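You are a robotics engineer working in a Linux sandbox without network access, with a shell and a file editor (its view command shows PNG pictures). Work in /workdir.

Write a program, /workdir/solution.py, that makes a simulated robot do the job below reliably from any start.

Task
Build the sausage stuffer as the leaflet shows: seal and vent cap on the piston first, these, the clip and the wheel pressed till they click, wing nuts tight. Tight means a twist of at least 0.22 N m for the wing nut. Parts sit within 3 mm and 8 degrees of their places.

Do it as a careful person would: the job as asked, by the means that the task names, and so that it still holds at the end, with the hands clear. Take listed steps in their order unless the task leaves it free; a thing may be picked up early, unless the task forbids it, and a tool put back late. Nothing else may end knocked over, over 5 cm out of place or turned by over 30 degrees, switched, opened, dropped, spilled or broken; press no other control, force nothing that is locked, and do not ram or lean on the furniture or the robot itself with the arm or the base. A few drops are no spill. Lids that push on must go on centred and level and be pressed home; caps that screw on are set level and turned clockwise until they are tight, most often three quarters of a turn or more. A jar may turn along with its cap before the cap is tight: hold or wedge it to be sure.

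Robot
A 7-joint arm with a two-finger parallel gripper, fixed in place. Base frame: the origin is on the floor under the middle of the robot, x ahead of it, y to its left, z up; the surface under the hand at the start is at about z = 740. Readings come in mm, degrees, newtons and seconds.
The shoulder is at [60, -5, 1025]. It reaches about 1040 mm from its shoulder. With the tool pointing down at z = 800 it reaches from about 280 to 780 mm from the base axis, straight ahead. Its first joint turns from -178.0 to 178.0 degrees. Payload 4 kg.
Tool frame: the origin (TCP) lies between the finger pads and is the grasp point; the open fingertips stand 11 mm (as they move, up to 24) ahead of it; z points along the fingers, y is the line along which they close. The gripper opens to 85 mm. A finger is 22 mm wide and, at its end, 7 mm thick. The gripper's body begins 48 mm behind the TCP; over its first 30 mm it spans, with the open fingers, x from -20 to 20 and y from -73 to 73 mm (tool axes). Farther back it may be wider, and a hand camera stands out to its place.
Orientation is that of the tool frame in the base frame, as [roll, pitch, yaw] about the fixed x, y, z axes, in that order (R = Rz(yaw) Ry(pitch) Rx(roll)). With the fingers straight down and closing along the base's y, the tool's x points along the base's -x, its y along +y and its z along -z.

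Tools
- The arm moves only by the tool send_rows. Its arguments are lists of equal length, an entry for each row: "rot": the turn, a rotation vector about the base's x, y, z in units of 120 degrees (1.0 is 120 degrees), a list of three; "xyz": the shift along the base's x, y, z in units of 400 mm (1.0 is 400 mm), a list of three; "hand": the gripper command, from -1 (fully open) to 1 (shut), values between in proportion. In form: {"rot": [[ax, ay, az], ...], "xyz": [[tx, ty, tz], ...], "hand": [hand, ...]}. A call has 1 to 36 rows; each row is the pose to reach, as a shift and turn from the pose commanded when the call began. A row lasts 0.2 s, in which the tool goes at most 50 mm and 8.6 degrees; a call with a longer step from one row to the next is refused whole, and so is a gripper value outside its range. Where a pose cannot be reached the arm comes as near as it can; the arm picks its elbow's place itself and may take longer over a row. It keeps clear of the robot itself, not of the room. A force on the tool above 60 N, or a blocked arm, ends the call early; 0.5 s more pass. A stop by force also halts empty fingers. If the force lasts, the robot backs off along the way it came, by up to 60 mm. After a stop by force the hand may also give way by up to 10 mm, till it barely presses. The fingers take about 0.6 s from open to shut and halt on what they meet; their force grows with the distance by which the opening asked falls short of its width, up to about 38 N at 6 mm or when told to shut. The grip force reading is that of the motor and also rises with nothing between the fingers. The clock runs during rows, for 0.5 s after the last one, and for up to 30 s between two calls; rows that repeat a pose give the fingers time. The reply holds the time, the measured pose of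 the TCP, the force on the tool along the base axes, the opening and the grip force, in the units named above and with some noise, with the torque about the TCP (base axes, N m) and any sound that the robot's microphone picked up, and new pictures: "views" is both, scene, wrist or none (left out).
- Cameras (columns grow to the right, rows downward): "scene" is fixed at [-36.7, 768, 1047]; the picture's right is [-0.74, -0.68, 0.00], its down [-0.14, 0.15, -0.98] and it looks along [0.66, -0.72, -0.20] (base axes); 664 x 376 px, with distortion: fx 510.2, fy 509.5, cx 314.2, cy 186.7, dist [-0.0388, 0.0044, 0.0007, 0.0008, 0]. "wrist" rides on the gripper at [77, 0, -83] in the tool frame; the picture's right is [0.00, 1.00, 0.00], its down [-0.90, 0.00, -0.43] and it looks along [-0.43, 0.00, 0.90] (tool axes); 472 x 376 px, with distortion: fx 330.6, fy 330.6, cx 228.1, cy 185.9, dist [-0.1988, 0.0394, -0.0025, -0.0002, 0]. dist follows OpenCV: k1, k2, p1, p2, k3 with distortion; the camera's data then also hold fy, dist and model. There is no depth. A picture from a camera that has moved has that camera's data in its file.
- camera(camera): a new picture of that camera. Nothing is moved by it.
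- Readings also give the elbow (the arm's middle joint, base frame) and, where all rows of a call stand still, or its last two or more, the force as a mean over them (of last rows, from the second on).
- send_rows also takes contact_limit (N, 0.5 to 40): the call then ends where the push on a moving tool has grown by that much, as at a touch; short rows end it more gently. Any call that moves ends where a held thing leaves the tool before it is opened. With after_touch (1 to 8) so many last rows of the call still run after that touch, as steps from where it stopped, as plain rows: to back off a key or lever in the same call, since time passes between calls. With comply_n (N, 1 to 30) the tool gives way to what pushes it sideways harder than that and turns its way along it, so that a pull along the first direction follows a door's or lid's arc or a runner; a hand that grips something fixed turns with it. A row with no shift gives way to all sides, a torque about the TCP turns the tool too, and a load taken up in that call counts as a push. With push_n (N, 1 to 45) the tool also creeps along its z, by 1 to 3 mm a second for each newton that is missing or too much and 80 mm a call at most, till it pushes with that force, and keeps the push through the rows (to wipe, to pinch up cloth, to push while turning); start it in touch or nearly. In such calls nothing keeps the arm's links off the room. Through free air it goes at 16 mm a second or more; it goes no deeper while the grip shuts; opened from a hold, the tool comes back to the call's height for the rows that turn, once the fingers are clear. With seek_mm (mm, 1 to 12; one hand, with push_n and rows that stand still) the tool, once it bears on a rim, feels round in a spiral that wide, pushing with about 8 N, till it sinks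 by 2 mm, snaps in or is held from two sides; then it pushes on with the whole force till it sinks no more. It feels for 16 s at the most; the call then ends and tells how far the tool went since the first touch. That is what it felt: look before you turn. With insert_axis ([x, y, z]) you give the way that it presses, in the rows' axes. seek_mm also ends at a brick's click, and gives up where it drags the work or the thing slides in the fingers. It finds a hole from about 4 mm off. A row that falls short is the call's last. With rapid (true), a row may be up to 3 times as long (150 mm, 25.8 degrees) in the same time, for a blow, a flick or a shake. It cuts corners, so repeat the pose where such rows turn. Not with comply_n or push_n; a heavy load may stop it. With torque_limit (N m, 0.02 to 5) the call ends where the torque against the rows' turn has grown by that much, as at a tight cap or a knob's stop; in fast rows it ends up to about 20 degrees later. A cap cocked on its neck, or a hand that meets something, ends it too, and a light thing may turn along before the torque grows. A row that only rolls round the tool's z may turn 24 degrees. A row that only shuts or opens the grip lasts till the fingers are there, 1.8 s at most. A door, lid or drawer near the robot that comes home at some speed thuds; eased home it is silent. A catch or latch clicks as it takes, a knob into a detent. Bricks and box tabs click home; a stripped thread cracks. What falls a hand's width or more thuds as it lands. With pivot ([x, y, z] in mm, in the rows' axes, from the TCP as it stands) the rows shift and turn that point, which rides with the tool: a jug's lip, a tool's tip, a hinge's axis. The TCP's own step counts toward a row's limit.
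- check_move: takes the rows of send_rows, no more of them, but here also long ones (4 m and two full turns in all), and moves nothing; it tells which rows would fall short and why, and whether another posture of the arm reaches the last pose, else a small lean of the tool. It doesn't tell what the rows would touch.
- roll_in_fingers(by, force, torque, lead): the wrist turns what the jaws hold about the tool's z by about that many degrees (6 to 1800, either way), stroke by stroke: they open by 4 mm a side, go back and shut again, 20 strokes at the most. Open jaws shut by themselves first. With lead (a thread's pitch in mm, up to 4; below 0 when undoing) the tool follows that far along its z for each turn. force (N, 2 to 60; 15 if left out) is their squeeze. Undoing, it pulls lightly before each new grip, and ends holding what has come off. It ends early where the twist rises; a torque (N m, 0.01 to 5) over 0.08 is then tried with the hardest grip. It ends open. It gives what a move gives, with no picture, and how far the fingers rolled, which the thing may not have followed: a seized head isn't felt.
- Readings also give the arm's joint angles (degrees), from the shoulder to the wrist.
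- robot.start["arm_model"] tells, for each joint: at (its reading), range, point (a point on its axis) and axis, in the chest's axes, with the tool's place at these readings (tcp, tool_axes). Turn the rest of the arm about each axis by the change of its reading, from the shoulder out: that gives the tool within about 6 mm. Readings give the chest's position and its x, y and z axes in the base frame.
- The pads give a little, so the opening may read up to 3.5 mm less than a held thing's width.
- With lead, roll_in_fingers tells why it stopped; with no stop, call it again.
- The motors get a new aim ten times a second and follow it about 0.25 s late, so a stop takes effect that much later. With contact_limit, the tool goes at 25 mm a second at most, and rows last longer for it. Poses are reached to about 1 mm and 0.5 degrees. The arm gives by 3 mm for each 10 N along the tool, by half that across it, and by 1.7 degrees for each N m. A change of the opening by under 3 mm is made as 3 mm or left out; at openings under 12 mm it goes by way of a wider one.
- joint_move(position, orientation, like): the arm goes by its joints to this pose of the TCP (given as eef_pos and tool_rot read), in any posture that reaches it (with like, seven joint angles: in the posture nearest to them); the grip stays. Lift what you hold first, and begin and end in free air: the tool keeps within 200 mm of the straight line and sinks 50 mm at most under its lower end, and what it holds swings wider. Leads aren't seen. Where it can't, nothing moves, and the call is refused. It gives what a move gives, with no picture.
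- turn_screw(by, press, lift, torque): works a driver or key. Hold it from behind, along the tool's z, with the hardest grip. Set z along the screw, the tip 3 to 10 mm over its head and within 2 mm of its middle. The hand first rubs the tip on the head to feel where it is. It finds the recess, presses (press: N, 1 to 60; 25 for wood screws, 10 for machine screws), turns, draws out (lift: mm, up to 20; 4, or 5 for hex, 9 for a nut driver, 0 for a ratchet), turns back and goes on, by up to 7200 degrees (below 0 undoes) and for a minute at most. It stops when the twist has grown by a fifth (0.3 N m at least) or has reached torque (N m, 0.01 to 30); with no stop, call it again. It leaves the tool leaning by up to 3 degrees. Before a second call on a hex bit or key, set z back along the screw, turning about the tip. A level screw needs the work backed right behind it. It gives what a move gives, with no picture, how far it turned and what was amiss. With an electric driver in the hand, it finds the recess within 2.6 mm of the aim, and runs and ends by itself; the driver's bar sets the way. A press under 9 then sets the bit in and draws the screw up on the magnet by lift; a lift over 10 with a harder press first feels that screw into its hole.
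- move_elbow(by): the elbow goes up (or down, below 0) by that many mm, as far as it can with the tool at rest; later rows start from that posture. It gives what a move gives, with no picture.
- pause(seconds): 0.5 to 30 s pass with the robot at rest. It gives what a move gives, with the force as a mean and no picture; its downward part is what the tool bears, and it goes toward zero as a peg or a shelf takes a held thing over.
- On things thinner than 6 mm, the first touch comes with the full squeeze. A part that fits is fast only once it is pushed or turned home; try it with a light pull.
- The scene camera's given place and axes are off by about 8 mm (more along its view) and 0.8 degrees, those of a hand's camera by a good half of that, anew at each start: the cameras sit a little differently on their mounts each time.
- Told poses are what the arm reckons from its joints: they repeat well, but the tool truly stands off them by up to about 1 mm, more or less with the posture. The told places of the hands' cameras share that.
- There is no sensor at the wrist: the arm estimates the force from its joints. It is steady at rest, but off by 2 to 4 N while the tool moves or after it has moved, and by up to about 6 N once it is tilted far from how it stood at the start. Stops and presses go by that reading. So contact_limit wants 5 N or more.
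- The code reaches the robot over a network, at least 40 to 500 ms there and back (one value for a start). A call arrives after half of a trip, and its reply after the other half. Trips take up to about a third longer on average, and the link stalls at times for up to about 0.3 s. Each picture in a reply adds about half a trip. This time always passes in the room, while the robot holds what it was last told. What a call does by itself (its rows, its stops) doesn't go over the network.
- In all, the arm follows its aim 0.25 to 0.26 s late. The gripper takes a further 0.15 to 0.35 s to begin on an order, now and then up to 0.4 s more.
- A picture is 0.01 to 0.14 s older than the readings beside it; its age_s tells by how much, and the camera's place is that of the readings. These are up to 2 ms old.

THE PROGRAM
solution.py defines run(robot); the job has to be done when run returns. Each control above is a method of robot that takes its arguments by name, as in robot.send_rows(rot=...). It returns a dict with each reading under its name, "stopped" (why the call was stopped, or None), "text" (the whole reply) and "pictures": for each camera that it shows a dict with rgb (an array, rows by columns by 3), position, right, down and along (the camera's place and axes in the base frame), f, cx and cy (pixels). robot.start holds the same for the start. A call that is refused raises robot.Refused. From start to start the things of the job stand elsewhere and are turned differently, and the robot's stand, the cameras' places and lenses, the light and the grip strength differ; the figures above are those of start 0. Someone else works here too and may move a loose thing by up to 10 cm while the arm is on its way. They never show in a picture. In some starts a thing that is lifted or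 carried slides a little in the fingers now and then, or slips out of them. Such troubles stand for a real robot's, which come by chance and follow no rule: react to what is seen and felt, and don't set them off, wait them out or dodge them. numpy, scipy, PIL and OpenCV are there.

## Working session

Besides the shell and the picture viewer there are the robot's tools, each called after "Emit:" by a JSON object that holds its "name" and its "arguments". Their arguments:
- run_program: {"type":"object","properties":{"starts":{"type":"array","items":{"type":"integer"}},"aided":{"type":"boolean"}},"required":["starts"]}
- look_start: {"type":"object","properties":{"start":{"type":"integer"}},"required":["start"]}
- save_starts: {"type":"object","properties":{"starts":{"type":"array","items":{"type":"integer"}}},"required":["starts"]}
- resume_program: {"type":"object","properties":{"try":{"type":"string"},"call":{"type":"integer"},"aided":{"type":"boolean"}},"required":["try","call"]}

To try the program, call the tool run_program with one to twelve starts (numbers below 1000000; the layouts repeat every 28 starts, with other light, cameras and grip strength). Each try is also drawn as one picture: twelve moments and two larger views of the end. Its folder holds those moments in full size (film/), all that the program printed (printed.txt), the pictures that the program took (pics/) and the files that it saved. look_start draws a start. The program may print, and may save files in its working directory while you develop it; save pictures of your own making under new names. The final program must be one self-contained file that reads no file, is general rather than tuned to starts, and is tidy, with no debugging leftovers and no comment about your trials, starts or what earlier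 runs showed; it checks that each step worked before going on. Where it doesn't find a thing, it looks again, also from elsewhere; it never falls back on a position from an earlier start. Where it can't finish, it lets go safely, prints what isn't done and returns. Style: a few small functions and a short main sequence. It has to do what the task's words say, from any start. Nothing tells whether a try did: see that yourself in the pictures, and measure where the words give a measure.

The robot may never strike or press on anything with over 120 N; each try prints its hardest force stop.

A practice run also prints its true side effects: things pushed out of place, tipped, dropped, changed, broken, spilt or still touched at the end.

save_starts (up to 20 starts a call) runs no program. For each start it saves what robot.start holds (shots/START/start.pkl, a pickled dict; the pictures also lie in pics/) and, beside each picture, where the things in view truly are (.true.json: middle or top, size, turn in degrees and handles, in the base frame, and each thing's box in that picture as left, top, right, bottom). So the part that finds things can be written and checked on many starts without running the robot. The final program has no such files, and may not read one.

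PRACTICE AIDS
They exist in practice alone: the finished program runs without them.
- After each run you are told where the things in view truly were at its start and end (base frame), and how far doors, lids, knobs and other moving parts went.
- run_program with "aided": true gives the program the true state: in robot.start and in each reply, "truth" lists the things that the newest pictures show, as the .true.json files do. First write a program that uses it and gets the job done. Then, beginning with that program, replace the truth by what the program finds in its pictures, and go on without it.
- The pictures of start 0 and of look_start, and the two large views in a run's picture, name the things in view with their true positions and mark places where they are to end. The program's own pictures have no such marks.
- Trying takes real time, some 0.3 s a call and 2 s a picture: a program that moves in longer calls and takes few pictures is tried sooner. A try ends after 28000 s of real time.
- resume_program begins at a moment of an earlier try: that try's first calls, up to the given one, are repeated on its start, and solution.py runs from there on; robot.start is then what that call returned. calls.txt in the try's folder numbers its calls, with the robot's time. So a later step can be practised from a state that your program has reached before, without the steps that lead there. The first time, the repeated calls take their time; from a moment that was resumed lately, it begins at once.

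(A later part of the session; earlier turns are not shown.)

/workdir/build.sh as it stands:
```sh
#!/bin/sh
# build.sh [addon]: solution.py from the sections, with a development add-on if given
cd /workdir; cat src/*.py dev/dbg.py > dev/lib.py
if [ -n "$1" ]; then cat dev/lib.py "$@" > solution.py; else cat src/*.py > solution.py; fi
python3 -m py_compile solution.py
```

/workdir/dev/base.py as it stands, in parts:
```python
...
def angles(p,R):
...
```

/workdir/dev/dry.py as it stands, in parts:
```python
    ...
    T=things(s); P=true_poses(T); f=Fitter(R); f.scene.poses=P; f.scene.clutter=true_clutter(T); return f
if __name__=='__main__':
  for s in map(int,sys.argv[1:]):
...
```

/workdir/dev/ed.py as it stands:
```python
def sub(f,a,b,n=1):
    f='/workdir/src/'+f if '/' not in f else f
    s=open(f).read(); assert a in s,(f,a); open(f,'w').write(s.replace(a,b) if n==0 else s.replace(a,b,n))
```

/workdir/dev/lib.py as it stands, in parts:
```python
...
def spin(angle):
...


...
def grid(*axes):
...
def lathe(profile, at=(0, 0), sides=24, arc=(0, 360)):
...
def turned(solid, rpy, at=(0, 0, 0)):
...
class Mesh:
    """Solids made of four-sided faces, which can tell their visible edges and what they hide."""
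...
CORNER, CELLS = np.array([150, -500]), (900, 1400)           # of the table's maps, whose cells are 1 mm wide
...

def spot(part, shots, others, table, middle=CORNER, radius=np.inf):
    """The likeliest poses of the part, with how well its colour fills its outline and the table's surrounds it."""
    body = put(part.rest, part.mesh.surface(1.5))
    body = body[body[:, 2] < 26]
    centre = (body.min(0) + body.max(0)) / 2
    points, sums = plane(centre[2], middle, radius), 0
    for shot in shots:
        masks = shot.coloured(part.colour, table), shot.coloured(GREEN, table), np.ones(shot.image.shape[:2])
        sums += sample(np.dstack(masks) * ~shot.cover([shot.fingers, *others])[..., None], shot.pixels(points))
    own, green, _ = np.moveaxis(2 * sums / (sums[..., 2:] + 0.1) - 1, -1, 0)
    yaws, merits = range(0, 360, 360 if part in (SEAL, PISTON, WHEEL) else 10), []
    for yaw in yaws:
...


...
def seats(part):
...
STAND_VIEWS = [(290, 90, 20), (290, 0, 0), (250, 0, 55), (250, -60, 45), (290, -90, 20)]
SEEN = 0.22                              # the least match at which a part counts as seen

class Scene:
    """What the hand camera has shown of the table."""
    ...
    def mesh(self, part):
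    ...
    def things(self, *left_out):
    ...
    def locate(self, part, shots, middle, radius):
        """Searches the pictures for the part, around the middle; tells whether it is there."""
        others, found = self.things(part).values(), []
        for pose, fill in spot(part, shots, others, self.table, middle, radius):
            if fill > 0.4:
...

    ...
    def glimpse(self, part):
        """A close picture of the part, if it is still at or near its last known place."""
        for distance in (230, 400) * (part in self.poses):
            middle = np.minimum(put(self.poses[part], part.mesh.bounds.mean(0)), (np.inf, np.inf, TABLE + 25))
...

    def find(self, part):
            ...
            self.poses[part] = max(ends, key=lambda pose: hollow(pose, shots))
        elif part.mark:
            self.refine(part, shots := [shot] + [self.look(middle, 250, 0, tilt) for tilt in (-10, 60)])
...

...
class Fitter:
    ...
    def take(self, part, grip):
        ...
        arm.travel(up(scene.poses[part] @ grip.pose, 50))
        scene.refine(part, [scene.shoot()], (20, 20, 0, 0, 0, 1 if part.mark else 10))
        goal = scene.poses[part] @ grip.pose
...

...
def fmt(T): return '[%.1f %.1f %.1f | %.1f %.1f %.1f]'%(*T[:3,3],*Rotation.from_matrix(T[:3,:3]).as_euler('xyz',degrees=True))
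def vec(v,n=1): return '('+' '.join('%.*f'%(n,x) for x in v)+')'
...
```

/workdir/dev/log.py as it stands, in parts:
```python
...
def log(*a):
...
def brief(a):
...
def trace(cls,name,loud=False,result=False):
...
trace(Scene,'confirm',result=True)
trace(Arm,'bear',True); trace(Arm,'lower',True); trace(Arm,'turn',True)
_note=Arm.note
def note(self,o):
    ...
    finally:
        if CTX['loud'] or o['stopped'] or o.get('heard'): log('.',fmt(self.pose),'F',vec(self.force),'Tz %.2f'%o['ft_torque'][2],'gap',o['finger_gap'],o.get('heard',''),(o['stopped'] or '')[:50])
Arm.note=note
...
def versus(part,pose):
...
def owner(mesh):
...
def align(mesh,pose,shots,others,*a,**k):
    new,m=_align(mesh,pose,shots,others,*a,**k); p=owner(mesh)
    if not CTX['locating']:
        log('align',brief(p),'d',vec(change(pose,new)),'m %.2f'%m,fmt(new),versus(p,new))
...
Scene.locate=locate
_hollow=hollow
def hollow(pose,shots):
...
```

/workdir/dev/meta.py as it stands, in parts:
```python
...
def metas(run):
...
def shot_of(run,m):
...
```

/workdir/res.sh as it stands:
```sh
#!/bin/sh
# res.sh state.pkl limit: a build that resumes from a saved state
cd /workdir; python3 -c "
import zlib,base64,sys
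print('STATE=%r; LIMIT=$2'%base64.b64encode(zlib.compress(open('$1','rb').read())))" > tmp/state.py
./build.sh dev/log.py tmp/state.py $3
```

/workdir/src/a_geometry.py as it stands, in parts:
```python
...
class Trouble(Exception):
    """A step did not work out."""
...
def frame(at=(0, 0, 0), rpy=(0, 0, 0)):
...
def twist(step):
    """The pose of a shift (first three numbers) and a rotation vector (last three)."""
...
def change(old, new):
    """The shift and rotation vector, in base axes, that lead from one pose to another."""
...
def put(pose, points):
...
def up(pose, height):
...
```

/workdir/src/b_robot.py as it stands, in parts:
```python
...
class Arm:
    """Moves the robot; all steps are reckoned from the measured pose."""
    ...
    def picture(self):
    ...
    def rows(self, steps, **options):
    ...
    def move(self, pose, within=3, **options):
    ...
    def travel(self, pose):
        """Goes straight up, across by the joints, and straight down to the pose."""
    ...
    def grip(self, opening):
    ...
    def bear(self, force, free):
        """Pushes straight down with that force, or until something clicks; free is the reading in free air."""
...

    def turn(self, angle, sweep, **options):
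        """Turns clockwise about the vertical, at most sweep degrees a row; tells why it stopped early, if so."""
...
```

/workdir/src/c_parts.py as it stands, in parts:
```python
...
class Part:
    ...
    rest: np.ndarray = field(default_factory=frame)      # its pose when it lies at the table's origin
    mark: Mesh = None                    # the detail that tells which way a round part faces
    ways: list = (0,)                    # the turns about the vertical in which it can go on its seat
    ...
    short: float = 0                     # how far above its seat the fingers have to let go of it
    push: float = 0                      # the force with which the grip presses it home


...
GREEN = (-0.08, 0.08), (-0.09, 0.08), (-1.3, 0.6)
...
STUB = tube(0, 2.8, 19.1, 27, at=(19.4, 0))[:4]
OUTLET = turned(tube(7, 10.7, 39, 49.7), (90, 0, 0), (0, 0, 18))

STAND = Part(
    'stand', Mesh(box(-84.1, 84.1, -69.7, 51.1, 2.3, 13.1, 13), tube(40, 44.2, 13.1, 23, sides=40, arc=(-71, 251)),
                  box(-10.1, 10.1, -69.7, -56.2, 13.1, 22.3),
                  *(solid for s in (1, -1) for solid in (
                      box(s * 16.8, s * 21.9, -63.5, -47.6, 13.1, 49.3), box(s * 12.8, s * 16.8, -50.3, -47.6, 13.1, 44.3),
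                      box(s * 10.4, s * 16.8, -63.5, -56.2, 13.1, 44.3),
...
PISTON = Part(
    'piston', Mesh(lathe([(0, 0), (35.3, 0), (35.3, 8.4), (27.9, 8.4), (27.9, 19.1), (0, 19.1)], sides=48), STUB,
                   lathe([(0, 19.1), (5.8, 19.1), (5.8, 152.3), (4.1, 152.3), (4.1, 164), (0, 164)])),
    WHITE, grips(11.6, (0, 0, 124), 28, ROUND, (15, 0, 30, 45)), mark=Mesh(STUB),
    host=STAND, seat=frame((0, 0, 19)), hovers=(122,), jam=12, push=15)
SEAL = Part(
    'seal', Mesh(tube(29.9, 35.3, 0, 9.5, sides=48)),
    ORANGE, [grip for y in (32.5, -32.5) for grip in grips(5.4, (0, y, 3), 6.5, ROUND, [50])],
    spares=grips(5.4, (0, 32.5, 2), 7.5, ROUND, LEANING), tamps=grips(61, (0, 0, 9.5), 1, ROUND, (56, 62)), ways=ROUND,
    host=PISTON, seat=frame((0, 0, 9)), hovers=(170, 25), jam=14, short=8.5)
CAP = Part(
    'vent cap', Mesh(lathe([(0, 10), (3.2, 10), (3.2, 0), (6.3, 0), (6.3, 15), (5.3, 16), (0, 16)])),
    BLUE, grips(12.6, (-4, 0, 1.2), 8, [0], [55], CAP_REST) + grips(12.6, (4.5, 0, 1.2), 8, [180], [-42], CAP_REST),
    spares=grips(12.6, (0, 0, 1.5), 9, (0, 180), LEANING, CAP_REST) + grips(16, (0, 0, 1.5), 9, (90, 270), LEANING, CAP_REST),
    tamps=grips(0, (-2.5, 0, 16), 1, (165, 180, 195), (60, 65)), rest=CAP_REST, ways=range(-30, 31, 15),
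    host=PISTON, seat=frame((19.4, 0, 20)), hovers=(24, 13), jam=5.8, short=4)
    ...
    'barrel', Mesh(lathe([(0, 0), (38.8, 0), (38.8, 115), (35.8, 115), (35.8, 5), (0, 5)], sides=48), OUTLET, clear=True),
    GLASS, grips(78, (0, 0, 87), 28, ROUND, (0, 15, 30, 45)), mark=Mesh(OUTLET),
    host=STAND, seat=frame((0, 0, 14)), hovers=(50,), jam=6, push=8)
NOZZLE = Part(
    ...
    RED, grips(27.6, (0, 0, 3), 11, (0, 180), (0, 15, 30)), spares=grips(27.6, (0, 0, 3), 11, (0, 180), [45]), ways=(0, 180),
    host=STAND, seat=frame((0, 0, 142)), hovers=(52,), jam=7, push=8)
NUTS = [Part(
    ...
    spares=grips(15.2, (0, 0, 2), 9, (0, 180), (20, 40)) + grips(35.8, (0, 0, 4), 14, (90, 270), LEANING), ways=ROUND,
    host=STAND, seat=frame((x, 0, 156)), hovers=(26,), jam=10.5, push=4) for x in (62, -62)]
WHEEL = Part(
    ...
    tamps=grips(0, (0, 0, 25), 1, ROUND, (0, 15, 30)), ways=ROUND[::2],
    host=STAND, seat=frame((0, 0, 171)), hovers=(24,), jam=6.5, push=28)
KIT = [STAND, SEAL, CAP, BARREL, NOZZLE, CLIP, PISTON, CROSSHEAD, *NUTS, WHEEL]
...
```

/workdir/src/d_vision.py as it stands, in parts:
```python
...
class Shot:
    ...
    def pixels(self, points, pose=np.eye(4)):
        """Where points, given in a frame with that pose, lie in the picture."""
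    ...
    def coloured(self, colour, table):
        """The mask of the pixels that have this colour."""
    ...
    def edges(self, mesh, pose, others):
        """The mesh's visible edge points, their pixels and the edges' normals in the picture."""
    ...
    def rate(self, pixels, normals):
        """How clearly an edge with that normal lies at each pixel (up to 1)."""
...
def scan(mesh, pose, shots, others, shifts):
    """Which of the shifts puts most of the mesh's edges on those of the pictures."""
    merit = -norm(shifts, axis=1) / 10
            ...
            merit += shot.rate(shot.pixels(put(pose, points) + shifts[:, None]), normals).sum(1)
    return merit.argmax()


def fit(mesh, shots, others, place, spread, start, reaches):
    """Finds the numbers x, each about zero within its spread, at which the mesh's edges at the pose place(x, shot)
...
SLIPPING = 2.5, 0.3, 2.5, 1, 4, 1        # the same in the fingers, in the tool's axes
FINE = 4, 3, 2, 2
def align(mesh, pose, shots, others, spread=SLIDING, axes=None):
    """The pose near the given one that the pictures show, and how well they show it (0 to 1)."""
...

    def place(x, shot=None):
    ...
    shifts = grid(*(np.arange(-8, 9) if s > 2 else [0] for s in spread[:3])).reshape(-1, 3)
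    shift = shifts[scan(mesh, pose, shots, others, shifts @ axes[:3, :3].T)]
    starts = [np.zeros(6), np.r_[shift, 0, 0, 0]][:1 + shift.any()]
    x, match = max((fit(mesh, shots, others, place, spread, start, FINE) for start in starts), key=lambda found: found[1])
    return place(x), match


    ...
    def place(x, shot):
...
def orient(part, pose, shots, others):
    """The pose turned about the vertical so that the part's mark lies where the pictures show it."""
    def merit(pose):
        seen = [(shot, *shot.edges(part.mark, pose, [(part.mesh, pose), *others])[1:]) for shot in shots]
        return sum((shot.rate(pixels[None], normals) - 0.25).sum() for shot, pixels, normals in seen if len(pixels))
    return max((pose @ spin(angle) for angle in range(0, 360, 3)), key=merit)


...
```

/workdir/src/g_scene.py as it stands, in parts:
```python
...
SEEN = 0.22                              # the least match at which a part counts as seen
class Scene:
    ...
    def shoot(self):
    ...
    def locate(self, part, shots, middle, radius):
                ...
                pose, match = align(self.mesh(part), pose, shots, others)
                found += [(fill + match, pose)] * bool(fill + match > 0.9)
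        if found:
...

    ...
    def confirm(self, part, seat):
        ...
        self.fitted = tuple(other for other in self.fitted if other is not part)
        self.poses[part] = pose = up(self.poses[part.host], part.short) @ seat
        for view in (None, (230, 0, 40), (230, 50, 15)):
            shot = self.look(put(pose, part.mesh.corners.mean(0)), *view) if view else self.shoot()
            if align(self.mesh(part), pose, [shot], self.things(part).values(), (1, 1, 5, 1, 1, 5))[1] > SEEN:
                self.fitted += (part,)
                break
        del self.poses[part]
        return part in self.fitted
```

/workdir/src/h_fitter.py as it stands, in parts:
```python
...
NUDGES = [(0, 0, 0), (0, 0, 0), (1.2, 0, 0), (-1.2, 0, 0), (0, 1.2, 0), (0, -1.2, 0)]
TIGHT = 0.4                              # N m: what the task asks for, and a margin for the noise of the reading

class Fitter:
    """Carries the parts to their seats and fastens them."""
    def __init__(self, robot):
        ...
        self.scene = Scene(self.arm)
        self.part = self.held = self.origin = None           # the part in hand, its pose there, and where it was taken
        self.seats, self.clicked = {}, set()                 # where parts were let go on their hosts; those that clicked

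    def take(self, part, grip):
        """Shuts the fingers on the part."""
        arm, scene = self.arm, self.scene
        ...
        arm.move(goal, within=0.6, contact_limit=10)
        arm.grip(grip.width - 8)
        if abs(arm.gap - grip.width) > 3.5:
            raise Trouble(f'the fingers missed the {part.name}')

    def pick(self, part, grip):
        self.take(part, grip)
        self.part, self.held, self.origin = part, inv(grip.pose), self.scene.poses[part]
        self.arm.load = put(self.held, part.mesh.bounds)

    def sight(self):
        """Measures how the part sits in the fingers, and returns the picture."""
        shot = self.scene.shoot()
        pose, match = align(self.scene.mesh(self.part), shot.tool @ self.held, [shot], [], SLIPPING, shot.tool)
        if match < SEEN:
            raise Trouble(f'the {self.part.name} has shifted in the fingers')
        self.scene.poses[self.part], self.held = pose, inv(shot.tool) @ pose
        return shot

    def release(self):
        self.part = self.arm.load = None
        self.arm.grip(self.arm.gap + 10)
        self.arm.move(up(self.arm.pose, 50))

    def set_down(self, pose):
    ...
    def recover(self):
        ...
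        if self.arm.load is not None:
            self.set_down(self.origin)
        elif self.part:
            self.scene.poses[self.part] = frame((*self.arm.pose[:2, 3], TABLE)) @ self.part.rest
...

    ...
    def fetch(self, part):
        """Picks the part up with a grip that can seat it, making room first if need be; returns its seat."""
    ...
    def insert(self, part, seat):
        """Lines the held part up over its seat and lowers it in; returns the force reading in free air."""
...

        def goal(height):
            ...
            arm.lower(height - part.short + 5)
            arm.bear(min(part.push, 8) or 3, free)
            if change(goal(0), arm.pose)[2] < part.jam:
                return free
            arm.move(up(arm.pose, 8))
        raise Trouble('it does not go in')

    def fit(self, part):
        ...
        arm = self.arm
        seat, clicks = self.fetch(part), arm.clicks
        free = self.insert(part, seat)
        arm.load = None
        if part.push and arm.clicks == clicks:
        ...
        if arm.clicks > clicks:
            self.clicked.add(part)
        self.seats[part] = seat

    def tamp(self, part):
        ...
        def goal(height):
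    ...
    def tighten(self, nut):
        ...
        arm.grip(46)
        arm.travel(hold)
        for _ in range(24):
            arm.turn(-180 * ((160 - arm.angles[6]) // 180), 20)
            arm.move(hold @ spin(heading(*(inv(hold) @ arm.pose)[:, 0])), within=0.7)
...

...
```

```bash
cd /workdir/dev && cat > /tmp/e1.py <<'EOF'
from ed import sub
# vision
sub('d_vision.py','''    """Which of the shifts puts most of the mesh's edges on those of the pictures."""''','''    """For each of the shifts, how many of the mesh's edges it puts on those of the pictures."""''')
sub('d_vision.py','''    return merit.argmax()
''','''    return merit
''')
sub('d_vision.py','''    shift = shifts[scan(mesh, pose, shots, others, shifts @ axes[:3, :3].T)]
    starts = [np.zeros(6), np.r_[shift, 0, 0, 0]][:1 + shift.any()]
    x, match = max((fit(mesh, shots, others, place, spread, start, FINE) for start in starts), key=lambda found: found[1])
    return place(x), match
''','''    turns = grid(*((0, -2, 2, -4, 4, -6, 6) if s > 3 else [0] for s in spread[3:])).reshape(-1, 3)
    merits = np.array([scan(mesh, place(np.r_[0, 0, 0, turn]), shots, others, shifts @ axes[:3, :3].T) for turn in turns])
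    turn, shift = np.unravel_index(merits.argmax(), merits.shape)
    starts = {(0,) * 6, (*shifts[shift], *turns[turn])}
    x, match = max((fit(mesh, shots, others, place, spread, start, FINE) for start in starts), key=lambda found: found[1])
    return place(x), match * (1.4 if mesh.clear else 1)
''')
sub('d_vision.py','''    """The pose turned about the vertical so that the part's mark lies where the pictures show it."""
    def merit(pose):
        seen = [(shot, *shot.edges(part.mark, pose, [(part.mesh, pose), *others])[1:]) for shot in shots]
        return sum((shot.rate(pixels[None], normals) - 0.25).sum() for shot, pixels, normals in seen if len(pixels))
    return max((pose @ spin(angle) for angle in range(0, 360, 3)), key=merit)
''','''    """The pose turned about the vertical so that one of the part's marks lies where the pictures show it."""
    def merit(mark, pose):
        seen = [(shot, *shot.edges(mark, pose, [(part.mesh, pose), *others])[1:]) for shot in shots]
        return sum((shot.rate(pixels[None], normals) - 0.25).sum() for shot, pixels, normals in seen if len(pixels))
    return max(product(part.marks, (pose @ spin(angle) for angle in range(0, 360, 3))), key=lambda pair: merit(*pair))[1]
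''')
sub('c_parts.py','''    mark: Mesh = None                    # the detail that tells which way a round part faces''','''    marks: list = ()                     # details that tell which way a round part faces''')
sub('c_parts.py','''mark=Mesh(STUB),''','''marks=[Mesh(STUB), Mesh(turned(THIMBLE, (0, 0, 0), (19.4, 0, 21)))],''')
sub('c_parts.py','''mark=Mesh(OUTLET)''','''marks=[Mesh(OUTLET)]''')
sub('c_parts.py','''    'vent cap', Mesh(lathe([(0, 10), (3.2, 10), (3.2, 0), (6.3, 0), (6.3, 15), (5.3, 16), (0, 16)])),''','''    'vent cap', Mesh(THIMBLE),''')
sub('c_parts.py','''OUTLET = ''','''THIMBLE = lathe([(0, 10), (3.2, 10), (3.2, 0), (6.3, 0), (6.3, 15), (5.3, 16), (0, 16)])
OUTLET = ''')
sub('g_scene.py','elif part.mark:','elif part.marks:')
sub('h_fitter.py','1 if part.mark else 10','1 if part.marks else 10')
sub('g_scene.py','SEEN = 0.22 ','SEEN = 0.35 ')
sub('g_scene.py','for distance in (230, 400) * (part in self.poses):','for distance in (400 if part is STAND else 230, 400) * (part in self.poses):')
# colours of riders
sub('e_search.py','''def spot(part, shots, others, table, middle=CORNER, radius=np.inf):''','''def spot(part, shots, others, table, middle=CORNER, radius=np.inf, riders=()):''')
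sub('e_search.py','''        masks = shot.coloured(part.colour, table), shot.coloured(GREEN, table), np.ones(shot.image.shape[:2])
''','''        own = np.any([shot.coloured(piece.colour, table) for piece in (part, *riders)], 0)
        masks = own, shot.coloured(GREEN, table), np.ones(own.shape)
''')
sub('g_scene.py','''        for pose, fill in spot(part, shots, others, self.table, middle, radius):''','''        for pose, fill in spot(part, shots, others, self.table, middle, radius, [SEAL, CAP] * (part is PISTON)):''')
EOF
python3 /tmp/e1.py; cd ..; ./build.sh dev/log.py; cat > dev/t1.py <<'EOF'
from meta import *
import lib
class A: pass
def scene_of(m):
    sc=Scene(A()); sc.table=m['table']; sc.poses={KIT[k]:T for k,T in m['poses'].items()}; sc.fitted=tuple(KIT[k] for k in m['fitted']); return sc
if __name__=='__main__':
  for run,ns,part in (('025_start13',(344,449,506,552,642),STAND),('025_start11',(530,534),STAND),('025_start2',(286,290,361,408,429),PISTON)):
    M=metas(run)
    for m in M:
        if m['n'] in ns:
            s=shot_of(run,m); sc=scene_of(m); t=time.time()
            mid=sc.poses[part][:3,3]
            c=[(round(f,2),round(align(sc.mesh(part),p,[s],sc.things(part).values())[1],2)) for p,f in spot(part,[s],sc.things(part).values(),sc.table,mid,130,[SEAL,CAP]*(part is PISTON))]
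            r=sc.locate(part,[s],mid,130); print(run,m['n'],r,fmt(sc.poses[part]),np.array(c).tolist(),'%.1f'%(time.time()-t))
  run='025_start2'; M=metas(run); ns=[m['n'] for m in M]
  for n in (127,226,280,301,355,373,423,441):
    k=ns.index(n); sh=[shot_of(run,m) for m in M[k-2:k+1]]; sc=scene_of(M[k]); print(n,fmt(orient(PISTON,sc.poses[PISTON],sh,sc.things(PISTON,CAP).values())))
EOF
cd dev; export OMP_NUM_THREADS=1 OPENBLAS_NUM_THREADS=1; python3 t1.py
```

```text
Traceback (most recent call last):
  File "/tmp/e1.py", line 1, in <module>
    from ed import sub
ModuleNotFoundError: No module named 'ed'
Traceback (most recent call last):
  File "/workdir/dev/t1.py", line 13, in <module>
    c=[(round(f,2),round(align(sc.mesh(part),p,[s],sc.things(part).values())[1],2)) for p,f in spot(part,[s],sc.things(part).values(),sc.table,mid,130,[SEAL,CAP]*(part is PISTON))]
                                                                                               ~~~~^^^^^^^^^^^^^^^^^^^^^^^^^^^^^^^^^^^^^^^^^^^^^^^^^^^^^^^^^^^^^^^^^^^^^^^^^^^^^^^^
TypeError: spot() takes from 4 to 6 positional arguments but 7 were given
```

```bash
cd /workdir/dev && PYTHONPATH=. python3 /tmp/e1.py; cd ..; ./build.sh dev/log.py; cd dev; export OMP_NUM_THREADS=1 OPENBLAS_NUM_THREADS=1; python3 t1.py
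```

```text
025_start13 344 True [619.2 302.7 740.0 | 0.0 0.0 -84.6] [[0.7699999809265137, 0.26], [0.7699999809265137, 0.69], [0.5299999713897705, 0.19], [0.5299999713897705, 0.21], [0.5299999713897705, 0.19], [0.5299999713897705, 0.24]] 3.6
025_start13 449 True [618.8 303.0 740.0 | 0.0 0.0 -84.7] [[0.6100000143051147, 0.23], [0.6100000143051147, 0.66], [0.38999998569488525, 0.18], [0.3700000047683716, 0.18]] 1.8
025_start13 506 True [619.0 302.8 740.0 | 0.0 0.0 -84.7] [[0.5899999737739563, 0.3], [0.5899999737739563, 0.62], [0.3799999952316284, 0.19], [0.3700000047683716, 0.22]] 1.8
025_start13 552 True [619.1 302.9 740.0 | 0.0 0.0 -84.7] [[0.6100000143051147, 0.27], [0.6100000143051147, 0.65], [0.3799999952316284, 0.17], [0.3700000047683716, 0.16]] 1.7
025_start13 642 True [619.0 302.7 740.0 | 0.0 0.0 -84.7] [[0.6000000238418579, 0.31], [0.6000000238418579, 0.64], [0.3700000047683716, 0.19], [0.3700000047683716, 0.19]] 1.7
025_start11 530 False [608.8 196.5 740.0 | 0.0 0.0 -107.2] [[0.36000001430511475, 0.12], [0.3499999940395355, 0.19], [0.3100000023841858, 0.16]] 1.6
025_start11 534 True [608.5 196.8 740.0 | 0.0 0.0 -107.4] [[0.550000011920929, 0.33], [0.550000011920929, 0.68], [0.4099999964237213, 0.29], [0.4099999964237213, 0.22]] 2.2
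025_start2 286 True [406.8 411.8 740.0 | 0.0 0.0 3.2] [[0.4699999988079071, 0.63], [0.23000000417232513, 0.14], [0.18000000715255737, 0.16]] 0.6
025_start2 290 True [406.3 412.4 740.0 | 0.0 0.0 3.2] [[0.699999988079071, 0.72], [0.2199999988079071, 0.25], [0.20000000298023224, 0.2]] 0.4
025_start2 361 True [407.1 411.9 740.0 | 0.0 0.0 6.4] [[0.6499999761581421, 0.63], [0.20000000298023224, 0.18], [0.1899999976158142, 0.19]] 0.5
025_start2 408 True [406.8 411.9 740.0 | 0.0 0.0 1.7] [[0.5199999809265137, 0.61], [0.20999999344348907, 0.16], [0.1899999976158142, 0.13]] 0.5
025_start2 429 True [406.9 411.9 740.0 | 0.0 0.0 6.3] [[0.699999988079071, 0.63], [0.23000000417232513, 0.21], [0.20999999344348907, 0.16]] 0.5
127 [664.2 -60.1 740.0 | 0.0 0.0 -68.1]
226 [406.7 411.7 740.0 | 0.0 0.0 -77.6]
280 [406.8 411.8 740.0 | 0.0 0.0 -76.9]
301 [406.2 412.3 740.0 | 0.0 0.0 -74.5]
355 [406.6 411.9 740.0 | 0.0 0.0 -76.8]
373 [407.1 411.9 740.0 | 0.0 0.0 -77.5]
423 [406.1 412.3 740.0 | 0.0 0.0 -73.1]
441 [406.9 411.9 740.0 | 0.0 0.0 -77.6]
```

```bash
cd /workdir/dev && cat > /tmp/e2.py <<'EOF'
from ed import sub
sub('g_scene.py','''bool(fill + match > 0.9)''','''bool(match > SEEN and fill + match > 0.9)''')
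sub('h_fitter.py','''        self.part = self.held = self.origin = None           # the part in hand, its pose there, and where it was taken
''','''        self.part = self.origin = None                       # the part in hand, and where it was taken
        self.taken = self.first = self.held = None           # its pose in the fingers: as taken, as first seen, and now
''')
sub('h_fitter.py','''        """Shuts the fingers on the part."""''','''        """Shuts the fingers on the part, and returns its pose in the tool frame."""''')
sub('h_fitter.py','''            raise Trouble(f'the fingers missed the {part.name}')

    def pick(self, part, grip):
        self.take(part, grip)
        self.part, self.held, self.origin = part, inv(grip.pose), self.scene.poses[part]
        self.arm.load = put(self.held, part.mesh.bounds)

    def sight(self):
        """Measures how the part sits in the fingers, and returns the picture."""
        shot = self.scene.shoot()
        pose, match = align(self.scene.mesh(self.part), shot.tool @ self.held, [shot], [], SLIPPING, shot.tool)
        if match < SEEN:
            raise Trouble(f'the {self.part.name} has shifted in the fingers')
        self.scene.poses[self.part], self.held = pose, inv(shot.tool) @ pose
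        return shot
''','''            raise Trouble(f'the fingers missed the {part.name}')
        return twist(change(frame(), inv(arm.pose) @ goal) * (1, 0, 1, 0, 1, 0)) @ inv(grip.pose)

    def pick(self, part, grip):
        self.held = self.taken = self.take(part, grip)
        self.part, self.origin, self.first = part, self.scene.poses[part], None
        self.arm.load = put(self.held, part.mesh.bounds)
        self.sight()

    def sight(self):
        """Measures how the part has moved in the fingers since it was taken, and returns the picture."""
        shot = self.scene.shoot()
        pose, match = align(self.scene.mesh(self.part), shot.tool @ self.taken, [shot], [], SLIPPING, shot.tool)
        if match < SEEN:
            raise Trouble(f'the {self.part.name} has shifted in the fingers')
        if self.first is None:
            self.first = inv(shot.tool) @ pose
        self.held = inv(shot.tool) @ pose @ inv(self.first) @ self.taken
        self.scene.poses[self.part] = shot.tool @ self.held
        return shot
''')
sub('h_fitter.py','''            arm.bear(min(part.push, 8) or 3, free)
            if change(goal(0), arm.pose)[2] < part.jam:
''','''            arm.bear(min(part.push, 8) or 3, free)
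            if part.feels and change(goal(0), arm.pose)[2] > part.jam:
                arm.feel()
            if change(goal(0), arm.pose)[2] < part.jam:
''')
sub('h_fitter.py','''        seat, clicks = self.fetch(part), arm.clicks
        free = self.insert(part, seat)
''','''        self.seats[part], clicks = self.fetch(part), arm.clicks
        free = self.insert(part, self.seats[part])
''')
sub('h_fitter.py','''            self.clicked.add(part)
        self.seats[part] = seat
''','''            self.clicked.add(part)
''')
sub('h_fitter.py','''# where parts were let go on their hosts; those that clicked''','''# the seats chosen for the parts; those that clicked''')
sub('h_fitter.py','''            self.set_down(self.origin)
''','''            self.seats.pop(self.part, None)
            self.set_down(self.origin)
''')
sub('h_fitter.py','''        arm.travel(hold)
        for _ in range(24):''','''        arm.travel(hold)
        snug = False
        for _ in range(24):''')
sub('h_fitter.py','''            arm.grip(grip.width - 8)
            if arm.gap < grip.width - 4:
                raise Trouble('the fingers missed it')
            stop, torque = arm.turn(min(180, arm.angles[6] + 160), 8, torque_limit=0.45), arm.torque
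            arm.grip(46)
            if stop and torque - arm.torque > TIGHT:
                return arm.move(up(arm.pose, 50))
''','''            free = arm.torque
            arm.grip(grip.width - 8)
            if arm.gap < grip.width - 4:
                raise Trouble('the fingers missed it')
            if snug and arm.wring(free + TIGHT):
                arm.grip(46)
                return arm.move(up(arm.pose, 50))
            snug = arm.turn(min(180, arm.angles[6] + 160), 8, torque_limit=TIGHT)
            arm.grip(46)
''')
sub('h_fitter.py','TIGHT = 0.4 ','TIGHT = 0.45')
sub('b_robot.py','''    def turn(self, angle, sweep, **options):''','''    def feel(self):
        """Feels round for the hole, bearing on its rim, and pushes in."""
        self.rows(np.zeros((3, 6)), push_n=8, seek_mm=4, insert_axis=[0, 0, -1])

    def wring(self, torque):
        """Turns clockwise in small steps until the twist reads that much at rest; tells whether it came to that."""
        for _ in range(15):
            self.rows([[0, 0, 0, 0, 0, -2.5]] * 3)
            if self.torque > torque:
                return True

    def turn(self, angle, sweep, **options):''')
sub('c_parts.py','''    push: float = 0  ''','''    feels: bool = False                  # whether the grip on it is firm enough to feel for the seat
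    push: float = 0  ''')
sub('c_parts.py','jam=12, push=15','jam=12, feels=True, push=15')
sub('c_parts.py','jam=6, push=8','jam=6, feels=True, push=8')
sub('c_parts.py','jam=7, push=8','jam=7, feels=True, push=8')
sub('c_parts.py','jam=10.5, push=4','jam=10.5, feels=True, push=4')
sub('c_parts.py','jam=6.5, push=28','jam=6.5, feels=True, push=28')
sub('g_scene.py','''        self.poses[part] = pose = up(self.poses[part.host], part.short) @ seat
''','''        loose = dict(self.poses)
        self.poses[part] = pose = up(self.poses[part.host], part.short) @ seat
''')
sub('g_scene.py','''                self.fitted += (part,)
                break
        del self.poses[part]
        return part in self.fitted
''','''                self.fitted += (part,)
                del self.poses[part]
                return True
        self.poses = loose
''')
sub('/workdir/dev/log.py',"trace(Arm,'turn',True)","trace(Arm,'turn',True); trace(Arm,'wring',True); trace(Arm,'feel',True)")
sub('/workdir/dev/log.py',"(o['stopped'] or '')[:50])","(o['stopped'] or '')[:50],o['text'][:400] if CTX.get('text') else '')")
sub('/workdir/dev/log.py',"_hollow=hollow","""_sight=Fitter.sight
def sight(self):
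    s=_sight(self); log('SIGHT',brief(self.part),'moved',vec(change(s.tool@self.taken,s.tool@self.held)),'taken',versus(self.part,s.tool@self.taken),'held',versus(self.part,s.tool@self.held)); return s
Fitter.sight=sight
_feel=Arm.feel
def feel(self):
    CTX['text']=1
    try: return _feel(self)
    finally: CTX['text']=0
Arm.feel=feel
_hollow=hollow""")
EOF
PYTHONPATH=. python3 /tmp/e2.py; cd ..; ls runs/025_start11/*.pkl; cat > tmp/x.py <<'EOF'

NUDGES[0]=(2,1,0)
EOF
./res.sh runs/025_start11/state_0451.pkl 720 tmp/x.py; sed -n 445,456p runs/025_start11/calls.txt | cut -c1-150
```

```text
runs/025_start11/meta.pkl
runs/025_start11/state_0000.pkl
runs/025_start11/state_0050.pkl
runs/025_start11/state_0113.pkl
runs/025_start11/state_0235.pkl
runs/025_start11/state_0310.pkl
runs/025_start11/state_0340.pkl
runs/025_start11/state_0374.pkl
runs/025_start11/state_0421.pkl
runs/025_start11/state_0451.pkl
runs/025_start11/state_0829.pkl
runs/025_start11/state_0980.pkl
runs/025_start11/state_1015.pkl
445 845.4 s send_rows
446 846.7 s send_rows
447 848.0 s send_rows
448 849.5 s send_rows
449 850.8 s send_rows
450 851.0 s camera
451 852.2 s send_rows
452 854.3 s send_rows
453 856.7 s joint_move
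454 859.1 s joint_move
455 860.6 s send_rows
456 860.8 s camera
```

Emit:
{"name": "resume_program", "arguments": {"try": "025_start11", "call": 450, "aided": true}}

```text
start 11: the program ran to its end; ended at 1490 s after 269 calls; force stops 0; side effects: stuffer wheel is still touched; picture: runs/026_start11/film.png
truly, at the start (base frame, mm): stuffer stand middle [601.0, 199.0, 824.0], turned -107.0 degrees; stuffer barrel middle [636.0, 439.0, 797.0], turned 137.0 degrees; stuffing nozzle middle [436.0, 134.0, 751.0], turned -91.0 degrees; stuffer piston middle [654.0, 31.0, 822.0], turned -140.0 degrees; stuffer crosshead middle [488.0, -21.0, 751.0], turned -122.0 degrees; nozzle clip middle [525.0, 381.0, 748.0], turned 175.0 degrees; piston seal middle [458.0, 315.0, 745.0], turned -53.0 degrees; vent cap middle [381.0, -147.0, 746.0], turned 116.0 degrees; wing nut middle [383.0, 397.0, 750.0], turned 135.0 degrees; wing nut middle [378.0, 21.0, 750.0], turned 113.0 degrees; hand wheel middle [753.0, -82.0, 752.0], turned 52.0 degrees; leaflet middle [854.0, 197.0, 873.0], turned -89.0 degrees
truly, at the end (base frame, mm): stuffer stand middle [601.0, 199.0, 824.0], turned -108.0 degrees; stuffer barrel middle [604.0, 197.0, 811.0], turned -108.0 degrees; stuffing nozzle middle [527.0, 222.0, 771.0], turned -108.0 degrees; stuffer piston middle [609.0, 196.0, 841.0], turned -107.0 degrees; stuffer crosshead middle [609.0, 195.0, 893.0], turned -108.0 degrees; nozzle clip middle [557.0, 213.0, 788.0], turned 73.0 degrees; piston seal middle [609.0, 196.0, 773.0], turned -69.0 degrees; vent cap middle [603.0, 177.0, 787.0], turned -124.0 degrees; wing nut middle [591.0, 137.0, 906.0], turned -147.0 degrees; wing nut middle [629.0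, 255.0, 906.0], turned -103.0 degrees; hand wheel middle [612.0, 197.0, 935.0], turned 67.0 degrees; leaflet middle [854.0, 197.0, 873.0], turned -89.0 degrees
cut at the call limit
```

```bash
cd /workdir/runs && cat 026_start11/log.txt | grep -v "^ *[0-9]* *[0-9]* *turn" | grep -v "gap 4[56]" | sed 's/  */ /g' | cut -c1-420 | awk '!(/Tz/ && /gap 16\.[0-9] $/ && / 92[1-4]\.[0-9] \|/)' | head -120
```

```text
 451 849 ===== fit the wing nut cpu 1
 451 849 mount wing nut0 0
 451 849 fit wing nut0
 451 849 fetch wing nut0
 451 849 find wing nut0
 457 858 locate wing nut0 0.72+0.62 0.72+0.63 0.44+0.31 0.38 [383.2 397.6 740.0 | 0.0 0.0 -44.4] est-true (0.2 0.6 -0.5) yaw -44/135 tilt 0
 457 858 pick wing nut0 grip(15)
 457 858 take wing nut0 grip(15)
 463 870 align wing nut0 d (-0.1 -0.3 0.0 0.0 0.0 -0.9) m 0.63 [383.2 397.3 740.0 | 0.0 0.0 -45.3] est-true (0.2 0.3 -0.5) yaw -45/135 tilt 0
 469 878 align wing nut0 d (-0.3 0.1 0.5 -0.1 -0.2 0.4) m 0.61 [382.7 397.3 740.5 | 0.1 -0.2 -44.9] est-true (-0.3 0.3 -0.1) yaw -45/135 tilt 1
 469 878 SIGHT wing nut0 moved (0.0 0.0 0.0 0.0 0.0 -0.0) taken est-true (-0.0 0.1 -0.5) yaw -45/135 tilt 1 held est-true (-0.0 0.1 -0.5) yaw -45/135 tilt 1
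 469 878 insert wing nut0 [62.0 0.0 156.0 | 0.0 0.0 -120.0]
 474 891 align wing nut0 d (1.5 -1.7 2.2 -1.8 -1.4 0.0) m 0.62 [592.6 135.0 923.8 | 0.2 2.4 132.6] est-true (1.4 -1.7 1.3) yaw 133/-47 tilt 1
 474 891 SIGHT wing nut0 moved (1.2 -1.6 1.7 -1.9 -1.5 -0.3) taken est-true (0.1 -0.2 -0.9) yaw 133/-47 tilt 1 held est-true (1.1 -1.5 0.8) yaw 132/-47 tilt 1
 474 891 align stand d (0.5 0.1 0.0 0.0 0.0 -0.1) m 0.65 [609.1 196.6 740.0 | 0.0 0.0 -107.1] est-true (-0.8 0.3 1.6) yaw -107/-107 tilt 0
 477 895 lower 31
 478 898 . [592.2 138.2 933.1 | -179.9 2.6 -46.5] F (-1.9 -0.1 2.0) Tz 0.01 gap 16.4 stopped in row 9: the force on the tool changed by 
 478 898 bear 4 (-0.9 0.7 -0.3)
 479 899 . [591.7 138.1 932.9 | -179.8 2.5 -46.5] F (-0.3 -1.1 3.3) Tz -0.01 gap 16.4 
 479 899 feel
 480 906 . [591.4 136.6 928.1 | -179.8 2.4 -46.4] F (-1.4 -0.0 8.9) Tz -0.03 gap 16.4 stopped in row 3: it sank and bears again, or is h t: 905.6
eef_pos: [591.4, 136.6, 928.1]
tool_rot: [-179.8, 2.4, -46.4]
contact_force: [-0.3, -0.6, 2.7]
mean force: [-1.41, -0.02, 8.91]
ft_torque: [-0.3, -0.02, -0.03]
finger_gap: 16.4
gripper_force: 25.3
joint angles: [13.0, 38.5, -0.1, 73.2, -2.2, 69.3, -58.7]
elbow: [316.9, 53.9, 1354.0]
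joints allow a turn about the tool's z of: [150.0, -270.0]
the tool went since the first touch: [-0.5, -1.4
 480 906 bear 4 (-0.9 0.7 -0.3)
 481 907 . [591.4 137.1 931.3 | -179.7 2.4 -46.3] F (-0.8 0.3 -1.6) Tz 0.03 gap 16.4 
 482 908 . [591.2 136.8 928.1 | -179.8 2.4 -46.3] F (-0.9 0.7 0.8) Tz 0.01 gap 16.4 
 483 910 . [591.3 136.8 928.1 | -179.8 2.4 -46.3] F (-1.5 0.5 3.7) Tz 0.02 gap 16.4 
 483 910 bear 1 (-0.9 0.7 -0.3)
 484 911 . [591.3 136.8 928.1 | -179.8 2.4 -46.3] F (-0.8 0.7 1.1) Tz 0.01 gap 16.4 
 484 911 release
 486 914 confirm wing nut0 [62.0 0.0 156.0 | 0.0 0.0 -120.0]
 487 914 align wing nut0 d (-0.2 0.0 6.6 0.1 -0.1 0.9) m 0.60 [590.6 137.3 902.6 | -0.1 0.0 133.8] est-true (-0.4 0.3 -0.9) yaw 134/-46 tilt 0
 487 914 -> 1
 487 914 tighten wing nut0
 543 1073 . [591.5 136.2 922.8 | 180.0 -0.4 -46.6] F (2.2 -2.4 0.3) Tz 0.07 gap 15.5 
 550 1090 . [591.9 136.0 922.1 | 179.9 -0.3 -47.3] F (2.5 -1.8 -0.8) Tz -0.05 gap 15.5 
 555 1104 . [591.6 136.0 922.3 | -179.6 -0.1 -47.1] F (2.1 -2.4 1.1) Tz 0.17 gap 15.5 
 560 1118 . [591.5 136.4 922.5 | 180.0 -0.1 -47.4] F (1.7 -1.5 0.5) Tz -0.04 gap 15.3 
 565 1131 . [591.1 136.8 923.6 | 179.9 0.0 14.3] F (-0.3 -0.2 0.9) Tz 0.09 gap 15.5 stopped in row 16: the torque grew by the amount a 
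 570 1141 wring 0.45
 571 1142 . [591.1 136.7 922.8 | -179.8 0.0 -167.5] F (3.5 -1.0 1.1) Tz 0.34 gap 15.5 
 577 1151 ===== fit the wing nut cpu 2
 577 1151 mount wing nut1 0
 577 1151 fit wing nut1
 577 1151 fetch wing nut1
 577 1151 find wing nut1
 582 1161 locate wing nut1 0.74+0.66 0.74+0.66 0.41+0.25 0.32 [377.7 21.5 740.0 | 0.0 0.0 113.0] est-true (-0.3 0.5 -0.5) yaw 113/113 tilt 0
 582 1161 pick wing nut1 grip(15)
 582 1161 take wing nut1 grip(15)
 588 1179 align wing nut1 d (-0.1 0.0 0.0 0.0 0.0 0.1) m 0.68 [377.6 21.5 740.0 | 0.0 0.0 113.1] est-true (-0.4 0.5 -0.5) yaw 113/113 tilt 0
 594 1187 align wing nut1 d (0.2 -0.6 1.1 -1.2 -0.7 -0.5) m 0.59 [377.2 20.7 741.1 | -0.1 1.4 112.8] est-true (0.1 -0.1 -0.5) yaw 113/113 tilt 2
 594 1187 SIGHT wing nut1 moved (0.0 0.0 0.0 -0.0 -0.0 -0.0) taken est-true (0.1 0.3 -1.5) yaw 113/113 tilt 2 held est-true (0.1 0.3 -1.5) yaw 113/113 tilt 2
 594 1187 insert wing nut1 [-62.0 0.0 156.0 | 0.0 0.0 60.0]
 600 1202 align wing nut1 d (-0.9 1.0 1.7 1.3 1.5 -0.6) m 0.58 [626.8 256.2 923.3 | -0.4 1.5 -47.5] est-true (-1.0 1.1 0.8) yaw -48/-47 tilt 2
 600 1202 SIGHT wing nut1 moved (-0.6 0.4 0.7 0.4 0.5 -0.1) taken est-true (-0.3 0.3 -0.9) yaw -47/-47 tilt 2 held est-true (-0.8 0.7 -0.3) yaw -47/-47 tilt 2
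 600 1202 align stand d (0.4 -1.1 0.0 0.0 0.0 -0.7) m 0.65 [609.5 195.4 740.0 | 0.0 0.0 -107.9] est-true (-0.3 0.3 1.6) yaw -108/-108 tilt 0
 603 1206 lower 31
 604 1209 . [630.4 255.6 933.7 | -179.8 0.5 132.1] F (-1.9 -0.4 3.3) Tz 0.03 gap 16.4 stopped in row 10: the force on the tool changed b 
 604 1209 bear 4 (-0.6 -0.7 1.1)
 605 1210 . [630.3 255.6 933.6 | -179.9 0.5 132.1] F (-2.1 -0.6 4.6) Tz 0.03 gap 16.4 
 605 1210 feel
 606 1217 . [628.8 255.1 928.7 | -179.6 0.3 132.2] F (-3.5 -1.0 9.6) Tz 0.03 gap 16.4 stopped in row 3: it sank and bears again, or is h t: 1217.0
eef_pos: [628.8, 255.1, 928.7]
tool_rot: [-179.6, 0.3, 132.2]
contact_force: [-1.4, -0.8, 3.2]
mean force: [-3.52, -0.98, 9.55]
ft_torque: [0.14, -0.12, 0.03]
finger_gap: 16.4
gripper_force: 25.2
joint angles: [23.8, 49.0, -1.0, 52.6, 1.2, 78.7, 107.4]
elbow: [351.9, 123.0, 1300.9]
joints allow a turn about the tool's z of: [310.0, -80.0]
the tool went since the first touch: [-1.4, -0.4,
 606 1217 bear 4 (-0.6 -0.7 1.1)
 607 1218 . [628.9 255.1 931.2 | -179.6 0.3 132.2] F (-0.7 -0.6 -0.2) Tz -0.13 gap 16.4 
 608 1220 . [629.0 255.4 928.7 | -179.6 0.3 132.2] F (-0.5 -0.8 3.2) Tz -0.18 gap 16.4 
 609 1221 . [629.0 255.4 928.7 | -179.6 0.3 132.2] F (-0.8 -1.0 5.2) Tz -0.18 gap 16.4 
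 609 1221 bear 1 (-0.6 -0.7 1.1)
 610 1222 . [629.0 255.4 928.7 | -179.6 0.3 132.2] F (-0.5 -0.8 2.3) Tz -0.18 gap 16.4 
 610 1222 release
 612 1225 confirm wing nut1 [-62.0 0.0 156.0 | 0.0 0.0 60.0]
 613 1225 align wing nut1 d (0.5 -0.0 6.7 0.1 0.1 -0.5) m 0.62 [629.0 254.4 902.7 | -0.0 0.1 -48.4] est-true (0.1 -0.6 -0.8) yaw -48/-48 tilt 0
 613 1225 -> 1
 613 1225 tighten wing nut1
 667 1384 . [628.8 254.8 923.4 | -179.8 0.1 -47.6] F (3.3 1.8 0.2) Tz 0.01 gap 15.5 
 672 1399 . [628.9 255.0 923.7 | 179.9 -0.1 -47.6] F (-0.7 0.4 1.1) Tz -0.05 gap 15.3 
 677 1413 . [628.7 255.0 922.6 | -179.9 0.3 -47.6] F (-2.4 1.8 2.4) Tz -0.03 gap 15.3 
 682 1427 . [628.5 255.1 922.7 | -179.6 0.0 -47.6] F (1.3 0.9 0.8) Tz -0.03 gap 15.3 
 687 1439 . [628.7 254.8 923.0 | -180.0 -0.2 51.7] F (-1.0 0.4 1.4) Tz -0.12 gap 15.5 stopped in row 11: the torque grew by the amount a 
 691 1445 wring 0.3
 692 1446 . [628.7 254.8 923.0 | 180.0 -0.3 50.0] F (2.2 1.4 1.5) Tz 0.15 gap 15.5 
 695 1451 ===== fit the wheel cpu 3
 695 1451 mount wheel 0
 695 1451 fit wheel
 695 1451 fetch wheel
 695 1451 find wheel
 700 1460 locate wheel 0.88+0.54 0.21 0.21 [752.7 -82.0 740.0 | 0.0 0.0 1.8] est-true (-0.3 0.0 0.5) yaw 2/52 tilt 0
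 700 1460 pick wheel grip(56)
 700 1460 take wheel grip(56)
 705 1468 align wheel d (-0.1 -0.5 0.0 0.0 0.0 -5.9) m 0.55 [752.6 -82.5 740.0 | 0.0 0.0 -4.0] est-true (-0.4 -0.5 0.5) yaw -4/52 tilt 0
 709 1474 align wheel d (-0.0 -0.0 0.7 -0.1 0.4 0.0) m 0.43 [752.7 -82.6 740.7 | -0.4 0.3 -4.4] est-true (-0.3 0.5 0.2) yaw -4/52 tilt 1
 709 1474 SIGHT wheel moved (0.0 -0.0 0.0 -0.0 -0.0 0.0) taken est-true (-0.3 0.5 -0.5) yaw -4/52 tilt 1 held est-true (-0.3 0.5 -0.5) yaw -4/52 tilt 1
 709 1474 insert wheel [0.0 0.0 171.0 | 0.0 0.0 120.0]
 714 1481 align wheel d (0.2 0.3 1.0 0.4 -0.5 0.1) m 0.53 [609.8 195.3 936.2 | 0.5 -0.6 12.1] est-true (0.7 0.2 0.7) yaw 12/68 tilt 1
 714 1481 SIGHT wheel moved (0.2 0.3 0.3 0.6 -0.8 0.1) taken est-true (0.6 -0.0 -0.4) yaw 12/68 tilt 1 held est-true (0.6 0.2 -0.1) yaw 12/68 tilt 1
 714 1481 align stand d (-0.1 0.6 0.0 0.0 0.0 -0.3) m 0.63 [609.4 196.0 740.0 | 0.0 0.0 -108.1] est-true (-0.5 -0.1 1.6) yaw -108/-108 tilt 0
 717 1484 lower 29
 718 1487 . [610.6 196.5 954.6 | 180.0 -13.6 26.4] F (-0.5 0.7 3.2) Tz -0.09 gap 57.5 stopped in row 9: the force on the tool changed by 
 718 1487 bear 8 (-0.1 0.2 -0.6)
 719 1488 . [610.6 196.5 954.5 | 180.0 -13.8 26.4] F (-1.1 0.6 5.3) Tz -0.09 gap 57.5 
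 720 1490 . [610.8 196.6 954.5 | 180.0 -13.8 26.4] F (-1.3 0.3 6.7) Tz -0.10 gap 57.5 
```

```bash
cd /workdir/dev && grep -A7 "wring" ../runs/026_start11/log.txt | cut -c1-120; cat > /tmp/e3.py <<'EOF'
from ed import sub
sub('h_fitter.py','''        self.part = self.origin = None                       # the part in hand, and where it was taken
        self.taken = self.first = self.held = None           # its pose in the fingers: as taken, as first seen, and now
''','''        self.part = self.held = self.origin = None           # the part in hand, its pose there, and where it was taken
''')
sub('h_fitter.py','''        self.held = self.taken = self.take(part, grip)
        self.part, self.origin, self.first = part, self.scene.poses[part], None
        self.arm.load = put(self.held, part.mesh.bounds)
        self.sight()
''','''        self.held = self.take(part, grip)
        self.part, self.origin = part, self.scene.poses[part]
        self.arm.load = put(self.held, part.mesh.bounds)
''')
sub('h_fitter.py','''        """Measures how the part has moved in the fingers since it was taken, and returns the picture."""
        shot = self.scene.shoot()
        pose, match = align(self.scene.mesh(self.part), shot.tool @ self.taken, [shot], [], SLIPPING, shot.tool)
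        if match < SEEN:
            raise Trouble(f'the {self.part.name} has shifted in the fingers')
        if self.first is None:
            self.first = inv(shot.tool) @ pose
        self.held = inv(shot.tool) @ pose @ inv(self.first) @ self.taken
''','''        """Checks whether the part has slid in the fingers, and returns the picture."""
        shot, mesh = self.scene.shoot(), self.scene.mesh(self.part)
        pose, match = align(mesh, shot.tool @ self.held, [shot], [], SLIPPING, shot.tool)
        if match < SEEN:
            raise Trouble(f'the {self.part.name} has shifted in the fingers')
        points, pixels, _ = shot.edges(mesh, shot.tool @ self.held, [])
        if norm(shot.pixels(points, pose) - pixels, axis=1).mean() > 2.5:
            self.held = inv(shot.tool) @ pose
''')
sub('/workdir/dev/log.py',"""    s=_sight(self); log('SIGHT',brief(self.part),'moved',vec(change(s.tool@self.taken,s.tool@self.held)),'taken',versus(self.part,s.tool@self.taken),'held',versus(self.part,s.tool@self.held)); return s""",
"""    old=self.held; s=_sight(self); p,u,_=s.edges(self.scene.mesh(self.part),s.tool@old,[])
    log('SIGHT',brief(self.part),'px %.1f'%norm(s.pixels(p,CTX['last'])-u,axis=1).mean(),'old',versus(self.part,s.tool@old),'fit',versus(self.part,CTX['last'])); return s""")
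sub('/workdir/dev/log.py',"p=owner(mesh)\n","p=owner(mesh); CTX['last']=new\n")
sub('/workdir/dev/log.py',"o['text'][:400] if","o['text'].split('first touch')[-1][:30].replace('\\n',' ') if")
EOF
PYTHONPATH=. python3 /tmp/e3.py; cd ..; ./build.sh dev/log.py
```

```text
 570   1141   wring 0.45
 571   1142    . [591.1 136.7 922.8 | -179.8 0.0 -167.5] F (3.5 -1.0 1.1) Tz 0.34 gap 15.5   
 572   1144    . [591.1 136.7 922.8 | -179.7 0.1 -169.6] F (3.5 -0.5 0.5) Tz 0.41 gap 16.0   
 573   1145    . [591.0 136.7 922.8 | -179.7 0.2 -172.0] F (3.3 -1.1 0.6) Tz 0.32 gap 16.4   
 574   1146    . [590.8 136.7 922.7 | -179.8 0.1 -174.6] F (1.8 -1.3 2.0) Tz 0.41 gap 16.4   
 575   1148    . [590.9 136.7 922.7 | -179.9 0.1 -177.1] F (0.5 -0.9 1.7) Tz 0.49 gap 16.4   
 577   1151 ===== fit the wing nut cpu 2
 577   1151 mount wing nut1 0
--
 691   1445   wring 0.3
 692   1446    . [628.7 254.8 923.0 | 180.0 -0.3 50.0] F (2.2 1.4 1.5) Tz 0.15 gap 15.5   
 693   1448    . [628.7 254.8 923.0 | 180.0 -0.2 47.8] F (0.6 0.8 2.0) Tz 0.42 gap 16.4   
 695   1451 ===== fit the wheel cpu 3
 695   1451 mount wheel 0
 695   1451  fit wheel
 695   1451   fetch wheel
 695   1451    find wheel
```

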